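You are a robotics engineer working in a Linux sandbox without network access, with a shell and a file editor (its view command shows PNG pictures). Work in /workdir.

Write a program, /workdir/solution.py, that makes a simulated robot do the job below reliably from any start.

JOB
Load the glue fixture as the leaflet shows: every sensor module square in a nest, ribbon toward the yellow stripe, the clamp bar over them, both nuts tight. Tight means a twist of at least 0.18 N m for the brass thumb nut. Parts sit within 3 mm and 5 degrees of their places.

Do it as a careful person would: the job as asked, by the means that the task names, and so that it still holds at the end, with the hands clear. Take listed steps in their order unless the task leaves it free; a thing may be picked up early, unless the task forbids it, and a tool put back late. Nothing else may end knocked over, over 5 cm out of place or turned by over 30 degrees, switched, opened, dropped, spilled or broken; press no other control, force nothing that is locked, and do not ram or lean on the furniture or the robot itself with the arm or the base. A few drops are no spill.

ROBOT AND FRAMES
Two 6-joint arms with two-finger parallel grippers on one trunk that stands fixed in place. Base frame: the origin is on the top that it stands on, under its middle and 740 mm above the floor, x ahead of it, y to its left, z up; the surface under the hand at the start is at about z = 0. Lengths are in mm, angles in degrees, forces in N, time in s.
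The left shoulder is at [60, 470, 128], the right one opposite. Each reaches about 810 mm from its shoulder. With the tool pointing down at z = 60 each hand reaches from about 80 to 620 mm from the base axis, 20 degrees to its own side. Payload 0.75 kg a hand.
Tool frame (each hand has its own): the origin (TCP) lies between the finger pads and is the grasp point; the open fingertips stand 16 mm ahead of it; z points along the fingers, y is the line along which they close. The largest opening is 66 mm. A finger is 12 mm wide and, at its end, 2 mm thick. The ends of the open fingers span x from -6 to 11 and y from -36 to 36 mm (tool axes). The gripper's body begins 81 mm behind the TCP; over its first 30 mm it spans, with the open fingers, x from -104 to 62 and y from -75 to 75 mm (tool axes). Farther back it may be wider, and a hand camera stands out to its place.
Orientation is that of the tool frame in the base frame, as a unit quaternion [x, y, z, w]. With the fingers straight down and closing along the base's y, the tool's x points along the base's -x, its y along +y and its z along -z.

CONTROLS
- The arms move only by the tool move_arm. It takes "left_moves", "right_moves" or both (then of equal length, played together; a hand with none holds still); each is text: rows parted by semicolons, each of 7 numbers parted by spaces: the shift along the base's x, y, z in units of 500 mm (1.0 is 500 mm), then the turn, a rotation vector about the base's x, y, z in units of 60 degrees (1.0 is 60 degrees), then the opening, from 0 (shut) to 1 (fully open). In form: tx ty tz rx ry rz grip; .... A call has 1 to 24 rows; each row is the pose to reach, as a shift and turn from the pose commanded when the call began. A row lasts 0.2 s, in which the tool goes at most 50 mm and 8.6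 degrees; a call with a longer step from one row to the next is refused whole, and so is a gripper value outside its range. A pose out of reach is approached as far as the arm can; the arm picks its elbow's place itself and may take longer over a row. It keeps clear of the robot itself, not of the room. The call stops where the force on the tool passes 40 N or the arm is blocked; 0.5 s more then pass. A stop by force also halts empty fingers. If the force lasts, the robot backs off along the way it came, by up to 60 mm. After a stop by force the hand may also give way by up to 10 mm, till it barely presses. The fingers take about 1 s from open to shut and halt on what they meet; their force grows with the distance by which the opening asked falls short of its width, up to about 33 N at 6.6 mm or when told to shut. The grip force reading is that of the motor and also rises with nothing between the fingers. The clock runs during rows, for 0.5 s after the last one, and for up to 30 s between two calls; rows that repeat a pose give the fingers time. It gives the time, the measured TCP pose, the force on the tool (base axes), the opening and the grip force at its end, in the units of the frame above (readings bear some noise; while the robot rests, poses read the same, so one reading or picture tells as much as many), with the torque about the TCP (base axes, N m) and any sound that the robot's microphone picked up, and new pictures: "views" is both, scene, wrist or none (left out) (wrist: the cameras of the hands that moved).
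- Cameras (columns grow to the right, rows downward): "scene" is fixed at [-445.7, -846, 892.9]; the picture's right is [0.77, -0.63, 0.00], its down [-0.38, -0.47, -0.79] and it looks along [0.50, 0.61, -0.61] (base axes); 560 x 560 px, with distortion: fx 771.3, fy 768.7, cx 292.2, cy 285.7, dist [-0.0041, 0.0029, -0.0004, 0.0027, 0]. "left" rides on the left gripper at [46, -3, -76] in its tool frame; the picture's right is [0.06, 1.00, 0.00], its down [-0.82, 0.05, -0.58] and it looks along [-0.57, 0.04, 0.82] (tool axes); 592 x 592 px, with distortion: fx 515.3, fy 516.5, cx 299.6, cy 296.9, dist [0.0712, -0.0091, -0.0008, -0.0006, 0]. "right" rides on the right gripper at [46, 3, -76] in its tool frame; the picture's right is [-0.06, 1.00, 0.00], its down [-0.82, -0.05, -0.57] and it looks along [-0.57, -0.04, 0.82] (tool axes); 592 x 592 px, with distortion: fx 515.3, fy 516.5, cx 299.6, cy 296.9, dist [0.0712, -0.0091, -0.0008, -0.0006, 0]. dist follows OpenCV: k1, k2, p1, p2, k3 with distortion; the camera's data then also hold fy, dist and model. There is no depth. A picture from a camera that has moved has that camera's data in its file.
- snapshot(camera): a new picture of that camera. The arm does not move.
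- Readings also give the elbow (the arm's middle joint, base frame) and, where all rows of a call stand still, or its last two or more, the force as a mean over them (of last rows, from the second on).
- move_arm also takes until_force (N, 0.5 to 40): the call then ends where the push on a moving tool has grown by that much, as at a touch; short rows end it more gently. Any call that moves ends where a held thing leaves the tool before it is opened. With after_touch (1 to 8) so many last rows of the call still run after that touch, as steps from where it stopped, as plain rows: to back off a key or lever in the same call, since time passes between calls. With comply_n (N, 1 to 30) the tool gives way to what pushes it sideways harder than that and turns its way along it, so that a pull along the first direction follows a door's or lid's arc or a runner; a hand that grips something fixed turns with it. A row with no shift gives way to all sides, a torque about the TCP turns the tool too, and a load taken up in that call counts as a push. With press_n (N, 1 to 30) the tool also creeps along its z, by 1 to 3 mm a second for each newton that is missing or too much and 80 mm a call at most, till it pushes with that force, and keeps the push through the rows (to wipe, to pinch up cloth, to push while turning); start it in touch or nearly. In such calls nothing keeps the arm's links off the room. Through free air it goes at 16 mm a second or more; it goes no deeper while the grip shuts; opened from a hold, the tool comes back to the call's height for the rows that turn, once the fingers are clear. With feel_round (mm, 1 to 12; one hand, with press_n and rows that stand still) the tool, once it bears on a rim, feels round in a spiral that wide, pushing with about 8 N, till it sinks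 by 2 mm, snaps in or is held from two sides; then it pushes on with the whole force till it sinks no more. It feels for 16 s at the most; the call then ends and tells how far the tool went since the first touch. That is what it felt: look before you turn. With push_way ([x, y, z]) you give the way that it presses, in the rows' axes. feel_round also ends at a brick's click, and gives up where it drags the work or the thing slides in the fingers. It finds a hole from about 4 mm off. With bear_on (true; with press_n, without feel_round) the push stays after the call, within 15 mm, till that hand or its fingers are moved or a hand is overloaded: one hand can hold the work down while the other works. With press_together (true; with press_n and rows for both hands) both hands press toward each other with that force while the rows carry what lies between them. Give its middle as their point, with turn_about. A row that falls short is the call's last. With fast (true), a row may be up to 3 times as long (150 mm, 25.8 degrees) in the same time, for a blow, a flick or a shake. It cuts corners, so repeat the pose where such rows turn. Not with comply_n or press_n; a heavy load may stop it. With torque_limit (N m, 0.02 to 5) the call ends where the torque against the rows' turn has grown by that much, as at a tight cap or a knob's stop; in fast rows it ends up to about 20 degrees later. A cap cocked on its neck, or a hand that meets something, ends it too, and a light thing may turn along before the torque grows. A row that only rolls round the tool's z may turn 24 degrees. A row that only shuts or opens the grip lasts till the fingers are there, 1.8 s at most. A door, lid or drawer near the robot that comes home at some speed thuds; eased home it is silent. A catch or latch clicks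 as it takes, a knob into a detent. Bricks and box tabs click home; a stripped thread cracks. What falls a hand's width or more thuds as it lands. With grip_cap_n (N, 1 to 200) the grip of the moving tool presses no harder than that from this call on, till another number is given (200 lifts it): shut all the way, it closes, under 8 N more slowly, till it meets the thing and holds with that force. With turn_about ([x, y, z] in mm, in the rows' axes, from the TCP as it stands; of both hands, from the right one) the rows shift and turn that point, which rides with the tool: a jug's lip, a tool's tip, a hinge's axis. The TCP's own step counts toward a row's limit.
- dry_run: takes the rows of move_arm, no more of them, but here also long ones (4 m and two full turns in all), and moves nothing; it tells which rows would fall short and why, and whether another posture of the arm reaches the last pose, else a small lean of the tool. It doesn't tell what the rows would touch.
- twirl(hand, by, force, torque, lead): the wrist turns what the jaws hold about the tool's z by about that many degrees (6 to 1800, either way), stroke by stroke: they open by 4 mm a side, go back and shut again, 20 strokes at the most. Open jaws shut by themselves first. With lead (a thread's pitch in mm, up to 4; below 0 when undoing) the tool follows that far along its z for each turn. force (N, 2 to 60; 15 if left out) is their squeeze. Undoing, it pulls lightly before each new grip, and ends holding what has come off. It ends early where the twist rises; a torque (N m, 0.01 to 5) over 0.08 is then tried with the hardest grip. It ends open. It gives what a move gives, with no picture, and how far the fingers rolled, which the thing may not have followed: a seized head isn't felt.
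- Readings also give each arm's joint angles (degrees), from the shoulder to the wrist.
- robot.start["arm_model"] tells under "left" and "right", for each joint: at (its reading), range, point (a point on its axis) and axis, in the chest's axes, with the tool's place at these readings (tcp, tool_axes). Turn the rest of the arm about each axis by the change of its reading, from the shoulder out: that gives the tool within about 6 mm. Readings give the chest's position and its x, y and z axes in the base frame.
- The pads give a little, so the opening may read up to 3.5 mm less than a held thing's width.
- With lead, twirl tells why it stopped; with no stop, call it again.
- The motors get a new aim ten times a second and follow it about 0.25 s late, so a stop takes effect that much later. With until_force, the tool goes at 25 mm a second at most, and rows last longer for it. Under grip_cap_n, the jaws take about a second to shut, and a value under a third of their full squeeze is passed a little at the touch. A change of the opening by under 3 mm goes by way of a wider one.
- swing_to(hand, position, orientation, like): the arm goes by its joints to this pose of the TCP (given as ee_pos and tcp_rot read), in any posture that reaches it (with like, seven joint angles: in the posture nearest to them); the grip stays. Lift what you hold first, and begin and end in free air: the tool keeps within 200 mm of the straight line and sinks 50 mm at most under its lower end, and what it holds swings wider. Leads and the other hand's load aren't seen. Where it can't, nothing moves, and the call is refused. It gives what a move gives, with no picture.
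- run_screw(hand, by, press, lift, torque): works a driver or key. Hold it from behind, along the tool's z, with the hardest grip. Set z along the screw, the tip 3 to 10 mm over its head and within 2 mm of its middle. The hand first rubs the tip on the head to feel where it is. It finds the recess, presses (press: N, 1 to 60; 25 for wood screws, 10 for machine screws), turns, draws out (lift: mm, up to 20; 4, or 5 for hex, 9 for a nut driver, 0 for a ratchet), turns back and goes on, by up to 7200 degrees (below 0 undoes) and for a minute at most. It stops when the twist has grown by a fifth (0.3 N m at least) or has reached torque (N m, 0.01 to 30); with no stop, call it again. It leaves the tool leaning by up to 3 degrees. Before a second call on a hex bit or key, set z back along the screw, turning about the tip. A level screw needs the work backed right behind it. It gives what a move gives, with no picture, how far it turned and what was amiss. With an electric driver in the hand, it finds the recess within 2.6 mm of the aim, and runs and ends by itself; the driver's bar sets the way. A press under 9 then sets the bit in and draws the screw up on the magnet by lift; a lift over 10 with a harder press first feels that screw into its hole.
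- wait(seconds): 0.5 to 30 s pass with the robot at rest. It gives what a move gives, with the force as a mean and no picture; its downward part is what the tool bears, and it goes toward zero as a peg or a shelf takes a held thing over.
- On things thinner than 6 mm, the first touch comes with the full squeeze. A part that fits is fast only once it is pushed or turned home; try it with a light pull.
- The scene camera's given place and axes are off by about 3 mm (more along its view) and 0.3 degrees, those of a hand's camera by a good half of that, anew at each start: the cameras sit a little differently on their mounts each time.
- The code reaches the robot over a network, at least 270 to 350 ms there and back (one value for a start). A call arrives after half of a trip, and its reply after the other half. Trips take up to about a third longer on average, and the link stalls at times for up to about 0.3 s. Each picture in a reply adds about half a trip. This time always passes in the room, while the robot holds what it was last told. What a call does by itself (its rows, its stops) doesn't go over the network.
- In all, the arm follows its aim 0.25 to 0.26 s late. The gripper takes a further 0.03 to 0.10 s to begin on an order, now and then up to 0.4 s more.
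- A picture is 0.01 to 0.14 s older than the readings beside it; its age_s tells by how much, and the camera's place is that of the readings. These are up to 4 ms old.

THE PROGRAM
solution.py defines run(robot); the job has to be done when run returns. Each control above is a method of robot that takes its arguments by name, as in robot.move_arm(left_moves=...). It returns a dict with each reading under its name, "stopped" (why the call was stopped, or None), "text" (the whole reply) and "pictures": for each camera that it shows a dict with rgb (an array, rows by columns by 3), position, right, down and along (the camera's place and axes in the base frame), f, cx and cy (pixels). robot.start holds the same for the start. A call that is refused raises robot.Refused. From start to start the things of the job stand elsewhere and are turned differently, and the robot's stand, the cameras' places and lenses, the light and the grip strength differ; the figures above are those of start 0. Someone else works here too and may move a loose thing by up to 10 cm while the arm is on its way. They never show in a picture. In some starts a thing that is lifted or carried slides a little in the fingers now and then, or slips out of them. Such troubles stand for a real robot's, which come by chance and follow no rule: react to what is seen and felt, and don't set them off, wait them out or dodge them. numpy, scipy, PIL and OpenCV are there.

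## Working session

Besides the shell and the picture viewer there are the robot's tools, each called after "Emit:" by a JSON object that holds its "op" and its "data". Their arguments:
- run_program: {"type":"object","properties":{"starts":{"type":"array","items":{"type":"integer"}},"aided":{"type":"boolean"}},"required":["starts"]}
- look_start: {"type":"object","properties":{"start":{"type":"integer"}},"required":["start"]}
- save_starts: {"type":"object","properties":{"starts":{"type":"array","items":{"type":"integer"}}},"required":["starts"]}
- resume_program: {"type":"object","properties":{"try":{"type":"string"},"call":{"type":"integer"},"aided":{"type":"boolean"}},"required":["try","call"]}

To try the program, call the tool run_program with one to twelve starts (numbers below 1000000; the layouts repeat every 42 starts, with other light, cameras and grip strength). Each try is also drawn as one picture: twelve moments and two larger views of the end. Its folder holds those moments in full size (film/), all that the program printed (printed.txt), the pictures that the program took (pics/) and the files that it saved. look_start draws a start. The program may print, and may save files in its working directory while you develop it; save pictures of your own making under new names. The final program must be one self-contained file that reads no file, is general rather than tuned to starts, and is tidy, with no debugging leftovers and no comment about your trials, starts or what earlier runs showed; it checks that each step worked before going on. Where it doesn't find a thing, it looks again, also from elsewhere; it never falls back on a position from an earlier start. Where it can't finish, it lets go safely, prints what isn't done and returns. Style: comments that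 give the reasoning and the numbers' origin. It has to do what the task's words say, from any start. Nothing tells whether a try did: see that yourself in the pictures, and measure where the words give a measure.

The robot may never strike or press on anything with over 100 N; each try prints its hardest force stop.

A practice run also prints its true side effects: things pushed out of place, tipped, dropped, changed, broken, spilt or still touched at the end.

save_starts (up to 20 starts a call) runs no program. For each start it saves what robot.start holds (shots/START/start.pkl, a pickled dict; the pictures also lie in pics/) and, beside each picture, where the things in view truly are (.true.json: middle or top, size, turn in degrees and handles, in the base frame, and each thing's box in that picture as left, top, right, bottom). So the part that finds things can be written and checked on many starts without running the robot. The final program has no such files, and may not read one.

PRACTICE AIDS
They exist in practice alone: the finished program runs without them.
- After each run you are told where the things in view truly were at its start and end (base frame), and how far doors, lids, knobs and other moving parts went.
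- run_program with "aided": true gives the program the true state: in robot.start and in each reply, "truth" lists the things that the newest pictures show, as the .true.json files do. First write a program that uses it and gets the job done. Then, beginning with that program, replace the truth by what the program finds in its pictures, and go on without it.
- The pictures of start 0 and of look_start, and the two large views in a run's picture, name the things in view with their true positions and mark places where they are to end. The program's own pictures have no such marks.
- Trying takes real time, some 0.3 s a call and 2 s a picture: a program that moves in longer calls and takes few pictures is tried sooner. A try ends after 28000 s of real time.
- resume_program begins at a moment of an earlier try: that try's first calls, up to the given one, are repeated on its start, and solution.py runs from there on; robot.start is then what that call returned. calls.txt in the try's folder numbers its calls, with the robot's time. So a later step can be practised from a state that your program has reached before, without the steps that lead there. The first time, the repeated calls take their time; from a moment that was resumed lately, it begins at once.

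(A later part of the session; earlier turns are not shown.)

View /workdir/runs/044_start210/film.png

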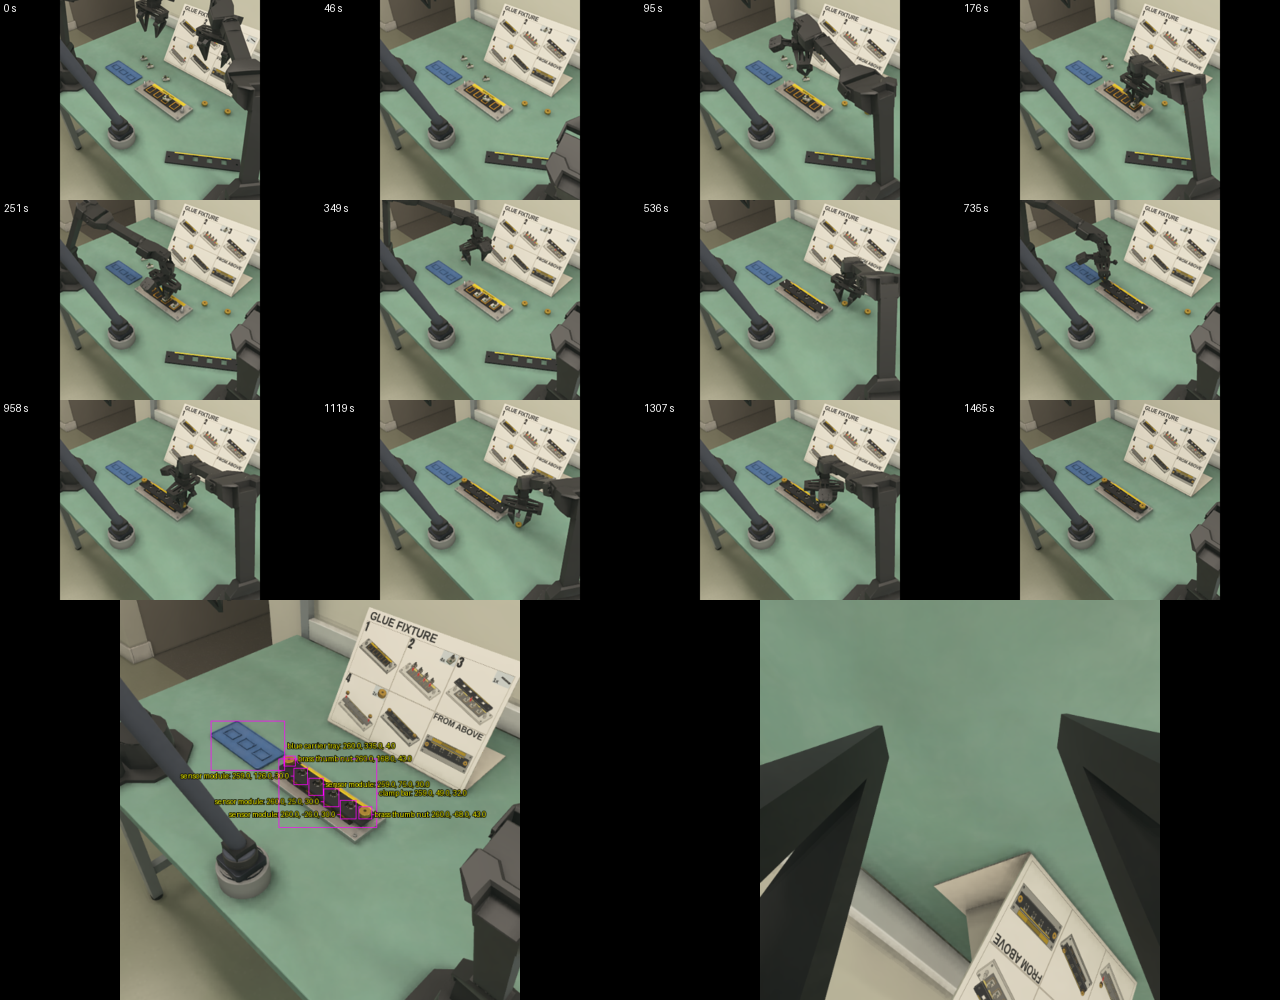

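Emit:
{"op": "run_program", "data": {"starts": [220,221,222,223,224,225,226,227,228,229,230]}}

```text
start 220: the program ran to its end; ended at 1262 s after 573 calls; force stops 0; side effects: none; picture: runs/045_start220/film.png
truly, at the start (base frame, mm): sensor module middle [315.0, 299.0, 14.0], turned 41.0 degrees; sensor module middle [273.0, 187.0, 14.0], turned -70.0 degrees; sensor module middle [396.0, 126.0, 14.0], turned -32.0 degrees; sensor module middle [262.0, -76.0, 33.0], turned -81.0 degrees; clamp bar middle [307.0, -403.0, 4.0], turned -91.0 degrees; brass thumb nut middle [149.0, -119.0, 8.0], turned -54.0 degrees; blue carrier tray middle [185.0, 262.0, 4.0], turned -70.0 degrees; leaflet middle [564.0, -44.0, 133.0], turned -82.0 degrees
truly, at the end (base frame, mm): sensor module middle [261.0, 24.0, 30.0], turned 0.0 degrees; sensor module middle [260.0, -25.0, 30.0], turned -1.0 degrees; sensor module middle [260.0, -75.0, 30.0], turned 0.0 degrees; sensor module middle [260.0, -124.0, 30.0], turned 0.0 degrees; clamp bar middle [260.0, -51.0, 32.0], turned -90.0 degrees; brass thumb nut middle [260.0, -168.0, 43.0], turned -38.0 degrees; brass thumb nut middle [260.0, 68.0, 43.0], turned -167.0 degrees; blue carrier tray middle [185.0, 262.0, 4.0], turned -70.0 degrees
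Trying anew: the left arm was stopped (stopped in row 13 (left hand): the held thing left the tool; the commanded pose is now the measured one)

start 221: the program ran to its end; ended at 1250 s after 612 calls; force stops 0; side effects: none; picture: runs/045_start221/film.png
truly, at the start (base frame, mm): sensor module middle [352.0, 4.0, 14.0], turned -11.0 degrees; sensor module middle [155.0, 205.0, 14.0], turned -127.0 degrees; sensor module middle [404.0, 216.0, 14.0], turned -114.0 degrees; sensor module middle [262.0, -126.0, 33.0], turned -81.0 degrees; clamp bar middle [357.0, -409.0, 4.0], turned -14.0 degrees; brass thumb nut middle [253.0, -286.0, 8.0], turned -105.0 degrees; brass thumb nut middle [149.0, -296.0, 8.0], turned -65.0 degrees; blue carrier tray middle [260.0, 185.0, 4.0], turned -90.0 degrees; leaflet middle [529.0, -48.0, 133.0], turned -91.0 degrees
truly, at the end (base frame, mm): sensor module middle [260.0, -125.0, 30.0], turned 0.0 degrees; sensor module middle [259.0, -74.0, 30.0], turned 0.0 degrees; sensor module middle [261.0, -25.0, 30.0], turned 0.0 degrees; sensor module middle [261.0, -174.0, 30.0], turned 0.0 degrees; clamp bar middle [259.0, -101.0, 32.0], turned -90.0 degrees; brass thumb nut middle [260.0, 18.0, 43.0], turned 80.0 degrees; brass thumb nut middle [260.0, -218.0, 43.0], turned -9.0 degrees; blue carrier tray middle [260.0, 185.0, 4.0], turned -90.0 degrees

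start 222: the program ran to its end; ended at 1632 s after 803 calls; force stops 0; side effects: none; picture: runs/045_start222/film.png
truly, at the start (base frame, mm): sensor module middle [89.0, 199.0, 14.0], turned 179.0 degrees; sensor module middle [283.0, 585.0, 14.0], turned -20.0 degrees; sensor module middle [155.0, 174.0, 14.0], turned 66.0 degrees; sensor module middle [262.0, 124.0, 33.0], turned -81.0 degrees; clamp bar middle [409.0, -113.0, 4.0], turned -80.0 degrees; brass thumb nut middle [163.0, -186.0, 8.0], turned -161.0 degrees; brass thumb nut middle [200.0, -77.0, 8.0], turned -8.0 degrees; blue carrier tray middle [260.0, 435.0, 4.0], turned -90.0 degrees; leaflet middle [576.0, 165.0, 133.0], turned -89.0 degrees
truly, at the end (base frame, mm): sensor module middle [261.0, 175.0, 30.0], turned 0.0 degrees; sensor module middle [260.0, 225.0, 30.0], turned 0.0 degrees; sensor module middle [260.0, 126.0, 30.0], turned 0.0 degrees; sensor module middle [261.0, 74.0, 30.0], turned 0.0 degrees; clamp bar middle [260.0, 149.0, 32.0], turned -90.0 degrees; brass thumb nut middle [260.0, 32.0, 43.0], turned -105.0 degrees; brass thumb nut middle [260.0, 268.0, 43.0], turned 73.0 degrees; blue carrier tray middle [260.0, 435.0, 4.0], turned -90.0 degrees; leaflet middle [576.0, 165.0, 133.0], turned -89.0 degrees
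Trying anew: the sensor module is not where it was

start 223: the program ran to its end; ended at 1143 s after 546 calls; force stops 0; side effects: none; picture: runs/045_start223/film.png
truly, at the start (base frame, mm): sensor module middle [59.0, 278.0, 14.0], turned 41.0 degrees; sensor module middle [349.0, 424.0, 14.0], turned 138.0 degrees; sensor module middle [212.0, 74.0, 33.0], turned -81.0 degrees; clamp bar middle [341.0, -221.0, 4.0], turned -74.0 degrees; brass thumb nut middle [59.0, -129.0, 8.0], turned 162.0 degrees; brass thumb nut middle [348.0, 7.0, 8.0], turned -55.0 degrees; leaflet middle [520.0, 113.0, 133.0], turned -93.0 degrees; blue carrier tray middle [210.0, 385.0, 4.0], turned -90.0 degrees
truly, at the end (base frame, mm): sensor module middle [209.0, 126.0, 30.0], turned 0.0 degrees; sensor module middle [211.0, 175.0, 30.0], turned 0.0 degrees; sensor module middle [209.0, 76.0, 30.0], turned 0.0 degrees; sensor module middle [210.0, 25.0, 30.0], turned 0.0 degrees; clamp bar middle [210.0, 101.0, 32.0], turned -90.0 degrees; brass thumb nut middle [210.0, -18.0, 43.0], turned 166.0 degrees; brass thumb nut middle [210.0, 218.0, 43.0], turned 109.0 degrees; blue carrier tray middle [210.0, 385.0, 4.0], turned -90.0 degrees

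start 224: the program ran to its end; ended at 1493 s after 764 calls; force stops 0; side effects: none; picture: runs/045_start224/film.png
truly, at the start (base frame, mm): sensor module middle [298.0, 312.0, 14.0], turned -10.0 degrees; sensor module middle [68.0, 181.0, 14.0], turned -178.0 degrees; sensor module middle [274.0, -42.0, 14.0], turned 74.0 degrees; sensor module middle [162.0, -26.0, 33.0], turned -81.0 degrees; clamp bar middle [250.0, -327.0, 4.0], turned -80.0 degrees; brass thumb nut middle [109.0, -193.0, 8.0], turned 20.0 degrees; brass thumb nut middle [75.0, -322.0, 8.0], turned -40.0 degrees; leaflet middle [477.0, -60.0, 133.0], turned -90.0 degrees; blue carrier tray middle [160.0, 285.0, 4.0], turned -90.0 degrees
truly, at the end (base frame, mm): sensor module middle [161.0, 74.0, 30.0], turned 0.0 degrees; sensor module middle [160.0, 25.0, 30.0], turned 0.0 degrees; sensor module middle [161.0, -75.0, 30.0], turned 0.0 degrees; sensor module middle [159.0, -25.0, 30.0], turned 0.0 degrees; clamp bar middle [160.0, 1.0, 32.0], turned -90.0 degrees; brass thumb nut middle [160.0, 118.0, 43.0], turned -132.0 degrees; brass thumb nut middle [160.0, -118.0, 43.0], turned -71.0 degrees; blue carrier tray middle [160.0, 285.0, 4.0], turned -90.0 degrees

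start 225: the program ran to its end; ended at 958 s after 347 calls; force stops 0; side effects: none; picture: runs/045_start225/film.png
truly, at the start (base frame, mm): sensor module middle [390.0, 119.0, 14.0], turned -157.0 degrees; sensor module middle [352.0, 182.0, 14.0], turned 90.0 degrees; sensor module middle [147.0, -23.0, 14.0], turned 156.0 degrees; sensor module middle [262.0, 24.0, 33.0], turned -81.0 degrees; clamp bar middle [372.0, -143.0, 4.0], turned 76.0 degrees; brass thumb nut middle [241.0, -372.0, 8.0], turned 170.0 degrees; brass thumb nut middle [254.0, -182.0, 8.0], turned 26.0 degrees; leaflet middle [584.0, 57.0, 133.0], turned -81.0 degrees; blue carrier tray middle [260.0, 335.0, 4.0], turned -90.0 degrees
truly, at the end (base frame, mm): sensor module middle [260.0, 75.0, 30.0], turned 0.0 degrees; sensor module middle [260.0, 125.0, 30.0], turned 0.0 degrees; sensor module middle [260.0, -25.0, 30.0], turned 0.0 degrees; sensor module middle [260.0, 25.0, 30.0], turned 0.0 degrees; clamp bar middle [318.0, 52.0, 13.0], turned -90.0 degrees; brass thumb nut middle [241.0, -372.0, 8.0], turned 170.0 degrees; brass thumb nut middle [254.0, -182.0, 8.0], turned 26.0 degrees; blue carrier tray middle [260.0, 335.0, 4.0], turned -90.0 degrees
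Trying anew: the sensor module has slipped in the fingers
Trying anew: the right arm was stopped (stopped in row 13 (right hand): the held thing left the tool; the commanded pose is now the measured one)
Trying anew: the right arm was stopped (stopped in row 6 (right hand): the held thing left the tool; the commanded pose is now the measured one)
Trying anew: the clamp bar is not where it was
Trying anew: the clamp bar is not where it was
Trying anew: the clamp bar is not where it was
Trying anew: the clamp bar is not where it was
Trying anew: the clamp bar is not where it was
Trying anew: the clamp bar lies otherwise than it seemed
Trying anew: the clamp bar lies otherwise than it seemed
Trying anew: the clamp bar is not where it was
Trying anew: the clamp bar lies otherwise than it seemed
Trying anew: the clamp bar is not where it was
Trying anew: the clamp bar is not where it was
Trying anew: the clamp bar is not where it was
Trying anew: the clamp bar is not where it was
Trying anew: the clamp bar is not where it was
Trying anew: the clamp bar is not where it was
Trying anew: the clamp bar is not where it was
Trying anew: the clamp bar is not where it was
Trying anew: the clamp bar lies otherwise than it seemed
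Not in place: clamp bar, thumb nut

start 226: the program ran to its end; ended at 1697 s after 699 calls; force stops 0; side effects: none; picture: runs/045_start226/film.png
truly, at the start (base frame, mm): sensor module middle [301.0, 80.0, 14.0], turned -2.0 degrees; sensor module middle [69.0, 160.0, 14.0], turned 166.0 degrees; sensor module middle [118.0, -36.0, 14.0], turned -180.0 degrees; sensor module middle [212.0, -142.0, 33.0], turned -80.0 degrees; clamp bar middle [355.0, -443.0, 4.0], turned -127.0 degrees; brass thumb nut middle [131.0, -288.0, 8.0], turned 84.0 degrees; brass thumb nut middle [295.0, -269.0, 8.0], turned 173.0 degrees; blue carrier tray middle [210.0, 185.0, 4.0], turned -90.0 degrees
truly, at the end (base frame, mm): sensor module middle [210.0, -75.0, 30.0], turned 0.0 degrees; sensor module middle [209.0, -25.0, 30.0], turned 0.0 degrees; sensor module middle [209.0, -126.0, 30.0], turned 0.0 degrees; sensor module middle [211.0, -174.0, 30.0], turned 0.0 degrees; clamp bar middle [209.0, -101.0, 32.0], turned -90.0 degrees; brass thumb nut middle [131.0, -288.0, 8.0], turned 84.0 degrees; brass thumb nut middle [265.0, 83.0, 9.0], turned 36.0 degrees; blue carrier tray middle [210.0, 185.0, 4.0], turned -90.0 degrees
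Trying anew: the thumb nut has slipped in the fingers
Trying anew: the thumb nut does not go in
Trying anew: the thumb nut has slipped in the fingers
Trying anew: the thumb nut has slipped in the fingers
Trying anew: the left arm was stopped (stopped in row 1 (left hand): the held thing left the tool; the commanded pose is now the measured one)
Trying anew: the thumb nut is not where it was
Trying anew: the thumb nut lies otherwise than it seemed
Trying anew: the thumb nut lies otherwise than it seemed
Trying anew: the thumb nut lies otherwise than it seemed
Trying anew: the thumb nut lies otherwise than it seemed
Trying anew: the thumb nut lies otherwise than it seemed
Trying anew: the thumb nut lies otherwise than it seemed
Trying anew: the thumb nut lies otherwise than it seemed
Trying anew: the thumb nut lies otherwise than it seemed
Trying anew: the thumb nut lies otherwise than it seemed
Trying anew: the thumb nut lies otherwise than it seemed
Trying anew: the thumb nut lies otherwise than it seemed
Trying anew: the thumb nut lies otherwise than it seemed
Trying anew: the thumb nut lies otherwise than it seemed
Trying anew: the thumb nut lies otherwise than it seemed
Trying anew: the thumb nut lies otherwise than it seemed
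Not in place: thumb nut

start 227: the program ran to its end; ended at 1194 s after 576 calls; force stops 0; side effects: none; picture: runs/045_start227/film.png
truly, at the start (base frame, mm): sensor module middle [135.0, 121.0, 14.0], turned -130.0 degrees; sensor module middle [142.0, 195.0, 14.0], turned 170.0 degrees; sensor module middle [361.0, 298.0, 14.0], turned -91.0 degrees; sensor module middle [262.0, 24.0, 33.0], turned -81.0 degrees; clamp bar middle [327.0, -221.0, 4.0], turned 66.0 degrees; brass thumb nut middle [408.0, -3.0, 8.0], turned 143.0 degrees; brass thumb nut middle [116.0, -317.0, 8.0], turned -61.0 degrees; leaflet middle [573.0, -1.0, 133.0], turned -80.0 degrees; blue carrier tray middle [260.0, 335.0, 4.0], turned -90.0 degrees
truly, at the end (base frame, mm): sensor module middle [260.0, 25.0, 30.0], turned 0.0 degrees; sensor module middle [260.0, 75.0, 30.0], turned 0.0 degrees; sensor module middle [260.0, 125.0, 30.0], turned 0.0 degrees; sensor module middle [261.0, -24.0, 30.0], turned 0.0 degrees; clamp bar middle [259.0, 49.0, 32.0], turned -90.0 degrees; brass thumb nut middle [260.0, 168.0, 43.0], turned 26.0 degrees; brass thumb nut middle [260.0, -68.0, 43.0], turned -62.0 degrees; blue carrier tray middle [260.0, 335.0, 4.0], turned -90.0 degrees

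start 228: the program ran to its end; ended at 1226 s after 568 calls; force stops 0; side effects: none; picture: runs/045_start228/film.png
truly, at the start (base frame, mm): sensor module middle [367.0, 124.0, 14.0], turned 32.0 degrees; sensor module middle [394.0, -28.0, 14.0], turned 48.0 degrees; sensor module middle [134.0, -119.0, 14.0], turned 178.0 degrees; sensor module middle [262.0, -176.0, 33.0], turned -81.0 degrees; clamp bar middle [350.0, -560.0, 4.0], turned -88.0 degrees; brass thumb nut middle [329.0, -59.0, 8.0], turned 69.0 degrees; brass thumb nut middle [277.0, -324.0, 8.0], turned 99.0 degrees; leaflet middle [551.0, -251.0, 133.0], turned -90.0 degrees; blue carrier tray middle [260.0, 135.0, 4.0], turned -90.0 degrees
truly, at the end (base frame, mm): sensor module middle [260.0, -76.0, 30.0], turned 0.0 degrees; sensor module middle [260.0, -125.0, 30.0], turned 0.0 degrees; sensor module middle [260.0, -175.0, 30.0], turned 0.0 degrees; sensor module middle [260.0, -225.0, 30.0], turned 0.0 degrees; clamp bar middle [260.0, -150.0, 32.0], turned -90.0 degrees; brass thumb nut middle [260.0, -32.0, 43.0], turned 137.0 degrees; brass thumb nut middle [260.0, -268.0, 43.0], turned -105.0 degrees; leaflet middle [551.0, -251.0, 133.0], turned -90.0 degrees
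Trying anew: the sensor module is not where it was

start 229: the program ran to its end; ended at 1149 s after 532 calls; force stops 0; side effects: none; picture: runs/045_start229/film.png
truly, at the start (base frame, mm): sensor module middle [307.0, 170.0, 14.0], turned -140.0 degrees; sensor module middle [317.0, 114.0, 14.0], turned 6.0 degrees; sensor module middle [131.0, 127.0, 14.0], turned -54.0 degrees; clamp bar middle [112.0, -204.0, 4.0], turned 112.0 degrees; brass thumb nut middle [360.0, -56.0, 8.0], turned -78.0 degrees; brass thumb nut middle [414.0, -433.0, 8.0], turned 145.0 degrees; leaflet middle [506.0, -145.0, 133.0], turned -86.0 degrees; blue carrier tray middle [210.0, 235.0, 4.0], turned -90.0 degrees
truly, at the end (base frame, mm): sensor module middle [210.0, 25.0, 30.0], turned 0.0 degrees; sensor module middle [210.0, -76.0, 30.0], turned 0.0 degrees; sensor module middle [210.0, -25.0, 30.0], turned 0.0 degrees; sensor module middle [210.0, -125.0, 30.0], turned 0.0 degrees; clamp bar middle [210.0, -51.0, 32.0], turned -90.0 degrees; brass thumb nut middle [210.0, 68.0, 43.0], turned -10.0 degrees; brass thumb nut middle [210.0, -168.0, 43.0], turned -97.0 degrees; blue carrier tray middle [210.0, 235.0, 4.0], turned -90.0 degrees; leaflet middle [506.0, -145.0, 133.0], turned -86.0 degrees

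start 230: the program ran to its end; ended at 1614 s after 724 calls; force stops 0; side effects: none; picture: runs/045_start230/film.png
truly, at the start (base frame, mm): sensor module middle [261.0, 378.0, 14.0], turned -10.0 degrees; sensor module middle [400.0, 270.0, 14.0], turned 111.0 degrees; sensor module middle [298.0, 179.0, 14.0], turned 172.0 degrees; sensor module middle [212.0, -76.0, 33.0], turned -81.0 degrees; clamp bar middle [357.0, -367.0, 4.0], turned -46.0 degrees; brass thumb nut middle [167.0, -300.0, 8.0], turned 167.0 degrees; brass thumb nut middle [57.0, -314.0, 8.0], turned 164.0 degrees; leaflet middle [469.0, 2.0, 133.0], turned -82.0 degrees; blue carrier tray middle [210.0, 235.0, 4.0], turned -90.0 degrees
truly, at the end (base frame, mm): sensor module middle [209.0, 25.0, 30.0], turned 0.0 degrees; sensor module middle [209.0, -24.0, 30.0], turned 0.0 degrees; sensor module middle [211.0, -75.0, 30.0], turned 0.0 degrees; sensor module middle [211.0, -125.0, 30.0], turned 0.0 degrees; clamp bar middle [210.0, -51.0, 32.0], turned -90.0 degrees; brass thumb nut middle [242.0, 48.0, 25.0], turned 90.0 degrees; brass thumb nut middle [210.0, 68.0, 43.0], turned 19.0 degrees; blue carrier tray middle [210.0, 235.0, 4.0], turned -90.0 degrees
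Trying anew: the sensor module is not where it was
Trying anew: the left arm was stopped (stopped in row 16 (left hand): the held thing left the tool; the commanded pose is now the measured one)
Trying anew: the thumb nut is not where it was
Trying anew: there is no room to grip the thumb nut that way
Trying anew: a thumb nut is nowhere to be seen
Trying anew: a thumb nut is nowhere to be seen
Not in place: thumb nut
```

```bash
cd /workdir && cat src/80_job.py src/90_run.py
```

```text
# ---------------------------------------------------------------- the job
# Where the parts belong, in the fixture's frame, in the leaflet's order.
SLOTS = {MODULE: [flat(0, y, NEST_FLOOR) for y in NEST_YS], BAR: [flat(0, 0, COLLAR_TOP)],
         NUT: [flat(0, y, COLLAR_TOP + BAR_THICK) for y in STUD_YS]}
# Bearings and radii from which a hand looks straight down on its half of the bench, high over the leaflet.
SWEEPS = [((80, 300), (45, 330), (10, 300), (-25, 250)),
          ((100, 230), (62, 380), (60, 210), (27, 380), (10, 210), (-45, 230))]


class Job(Worker):
    vain_searches, reviewed = 0, False

    def sweep(self, places):
        views = []
        for arm in self.arms:
            arm.opening = FULL_OPENING
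            for bearing, radius in places:
                arm.follow([around_shoulder(arm, bearing, radius, 400, -165, 36)])
                views.append(arm.look())
            self.park(arm)
        return views

    def survey(self):
        scene, views = self.scene, []
        for arm in self.arms:
            arm.follow([around_shoulder(arm, arm.joints[0], 360, 310, -arm.joints[5], 0)])
        for places in SWEEPS:
            if scene.fixture is None:
                views += self.sweep(places)
                scene.find_fixture(views)
        if scene.fixture is None:
            raise Trouble("the fixture is nowhere to be seen")
        scene.find_bystanders(views)
        # Two sights with the wrist turned either way tell its offsets from those of the arm.
        for arm in self.arms:
            for roll in (-150, 0):
                self.travel(arm, self.planner.viewpoint(arm, scene.fixture.place, 330, roll)[1])
                views.append(arm.look())
                scene.find_fixture(views[-1:])
        scene.find_bystanders(views)
        for kind in SLOTS:
            for view in views:
                scene.detect(view, kind)

    def search(self, kind):
        """Looks for missing parts: from several sides where they were last known to be, then over the whole bench."""
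        scene, mislaid = self.scene, bool(self.scene.lost)

        def missing():
            return len(scene.all(kind)) < len(SLOTS[kind])

        def study(views):
            for fallen in (False, True):
                for view in views:
                    if view and missing():
                        scene.detect(view, kind, fallen)

        while scene.lost:
            point = scene.lost.pop() * (1, 1, 0)
            for distance, roll in ((330, 0), (400, 120), (240, -120)):
                if missing():
                    study([self.look_at(point, distance, roll)])
        for places in SWEEPS:
            if mislaid and missing() or not scene.loose(kind):
                for arm in self.arms:
                    self.park(arm)
                study(self.sweep(places))
        if not scene.loose(kind):
            self.vain_searches += 1
            raise Trouble(f"a {kind.name} is nowhere to be seen")

    def open_slots(self, kind):
        F = self.scene.fixture.T
        return [slot for slot in SLOTS[kind] if not any(thing.placed for thing in self.scene.at(kind, F @ slot))]

    def choose(self, kind):
        """The next part and its slot. Parts keep their order from left to right, which makes the shortest ways."""
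        slots, F = self.open_slots(kind), self.scene.fixture.T
        parts = sorted(self.scene.loose(kind), key=lambda part: -part.worth)[:len(slots)]
        for part in parts:
            if kind is NUT and self.scene.on_stud(part.T):
                return part, min(slots, key=lambda slot: norm((F @ slot)[:3, 3] - part.place))
        parts.sort(key=lambda part: -part.place[1])
        slots.sort(key=lambda slot: -(F @ slot)[1, 3])
        # A part that lies askew on the fixture is in the way of the others.
        return max(zip(parts, slots), key=lambda pair: (self.scene.on_fixture(pair[0].place), -abs(pair[0].place[1])))

    def advance(self, kind):
        """Brings one part to its slot, or to a spot on the way there. What fails is tried another way next time."""
        part, slot = self.choose(kind)
        cost, arm, grasp, spot = self.planner.transfer(part, self.scene.fixture.T @ slot)
        if not np.isfinite(cost):
            return self.fetch(part)
        self.planner.failures.append((arm, part.T @ grasp.T))
        if kind is NUT and self.scene.on_stud(part.T):
            self.approach(arm, part, grasp)
            self.take(arm, part, grasp.width)
            return self.tighten(arm, slot, part.T @ grasp.T)
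        self.pick(arm, part, grasp)
        target, turn = self.scene.fixture.T @ slot if spot is None else spot, np.eye(4)
        if kind is NUT:  # it is round, so the hand may arrive turned any way
            alike = [other for other in GRASPS[NUT] if other.lean == grasp.lean]
            turn = min(alike, key=lambda other: self.planner.access(arm, part, target, other)).T @ inv(grasp.T)
        self.planner.failures[-1] = (arm, target @ turn @ grasp.T)
        if spot is not None:
            self.set_down(arm, spot @ turn)
        elif kind is NUT:
            self.insert(arm, slot @ turn)
            self.tighten(arm, slot, target @ turn @ grasp.T)
        else:
            self.insert(arm, slot)
            self.verify(self.let_go(arm), slot, self.look(arm))
        self.planner.failures.pop()

    def tighten(self, arm, slot, tool):
        nut = self.start_thread(arm)
        nut.T = self.scene.fixture.T @ moved(slot, z=2)
        twist = self.run_down(arm, nut, slot)
        if twist < TIGHT:
            print(f"A thumb nut may not be tight enough: the fingers slip on it at {twist:.2f} N m.")
        self.travel(arm, tool)
        # The twist has shown that it is down, so only a clear sight of it standing too high counts against that.
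        nut.placed = self.seated(nut, slot, self.look(arm)) is not False
        if not nut.placed:
            raise Trouble("the thumb nut is tight but not down")

    def seated(self, part, slot, view):
        """Whether the view shows the part in its slot, within the 3 mm and 5 degrees asked; None if it can't tell."""
        goal = self.scene.fixture.T @ slot
        seen = self.scene.measure(view, part.kind, [goal], (5, 5, 5, 8, 8, 8), [part], 2)
        bar = part.kind is BAR  # it shows poorly against the dark mat, and the height of its ends is less sure
        if view.located and convincing(part.kind, seen, bar):
            sideways, above = misfit(part.kind, view.camera @ seen.T, goal)
            part.T = goal if sideways < 2.5 and above < (3 if bar else 2) else view.camera @ seen.T
            return part.T is goal

    def verify(self, part, slot, view):
        """Marks a part as placed if this view, or else one from elsewhere, shows it seated."""
        if not (view and self.seated(part, slot, view)):
            view = self.look_at(part.place, 90 + part.kind.radius * 2)
            if not (view and self.seated(part, slot, view)):
                part.placed = False
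                raise Trouble(f"the {part.kind.name} is not seated")
        part.placed = True

    def review(self, kind):
        """Checks the placed parts once more before they are covered, since one may have been shifted meanwhile."""
        view = self.look_at(self.scene.fixture.place, 290)
        for slot in SLOTS[kind]:
            for part in self.scene.at(kind, self.scene.fixture.T @ slot):
                if part.placed:
                    self.verify(part, slot, view)

    def recover(self):
        """Gets both hands empty and up after a step has failed."""
        for arm in self.arms:
            if arm.load:
                arm.hold()  # fingers that have lost their load take a moment to shut
                arm.gripped = arm.width
            if arm.load and arm.width < EMPTY:
                self.scene.lost.append(tips_of(arm.tool))
                arm.load, self.scene.upset = None, True
            if arm.load and arm.load.kind is NUT and self.scene.on_stud(arm.tool @ arm.load.T):
                self.release(arm)  # the thread may hold it already
            elif arm.load:
                self.put_aside(arm)
            elif arm.opening == 0:
                arm.set_opening(arm.width + 12)
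            self.rise(arm)

    def undone(self):
        return [kind for kind in SLOTS if not self.scene.fixture or self.open_slots(kind)]

    def step(self, kind, doubtful):
        """One move of a part of this kind. After a mishap, and before the bar hides it, the layer below is checked."""
        scene = self.scene
        self.search(kind)
        if kind is BAR and scene.over_fixture(scene.loose(BAR)[0]):
            return self.fetch(scene.loose(BAR)[0])
        if kind is BAR and not self.reviewed:
            self.review(MODULE)
        if kind is NUT and doubtful and not any(scene.on_stud(nut.T) for nut in scene.all(NUT)):
            self.review(BAR)
        self.reviewed = kind is BAR
        self.advance(kind)

    def work(self):
        """Fills the slots in order, and gives up after twenty mishaps, or a part that two searches have not found."""
        mishaps, doubtful = 0, False
        for _ in range(70):
            if mishaps > 20 or self.vain_searches > 1:
                break
            try:
                self.recover()
                if not self.undone():
                    break
                self.step(self.undone()[0], doubtful)
                doubtful = False
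            except MISHAPS as trouble:
                print("Trying anew:", trouble)
                mishaps, doubtful, self.reviewed = mishaps + 1, True, False

    def withdraw(self):
        """Ends with both hands empty, open and clear of the work, as far as that can be had."""
        def leave(arm):
            if arm.load:  # it could not be put aside, so it is lowered where it is
                self.touch_down(arm, arm.tool, 300, 8)
            self.park(arm)

        for step in (self.recover, self.recover, *(functools.partial(leave, arm) for arm in self.arms)):
            try:
                step()
            except MISHAPS as trouble:
                print("While withdrawing:", trouble)


def run(robot):
    job = Job(robot)
    try:
        job.survey()
        job.work()
    except MISHAPS as trouble:
        print("Stopped:", trouble)
    job.withdraw()
    if job.undone():
        print("Not in place:", ", ".join(kind.name for kind in job.undone()))
```

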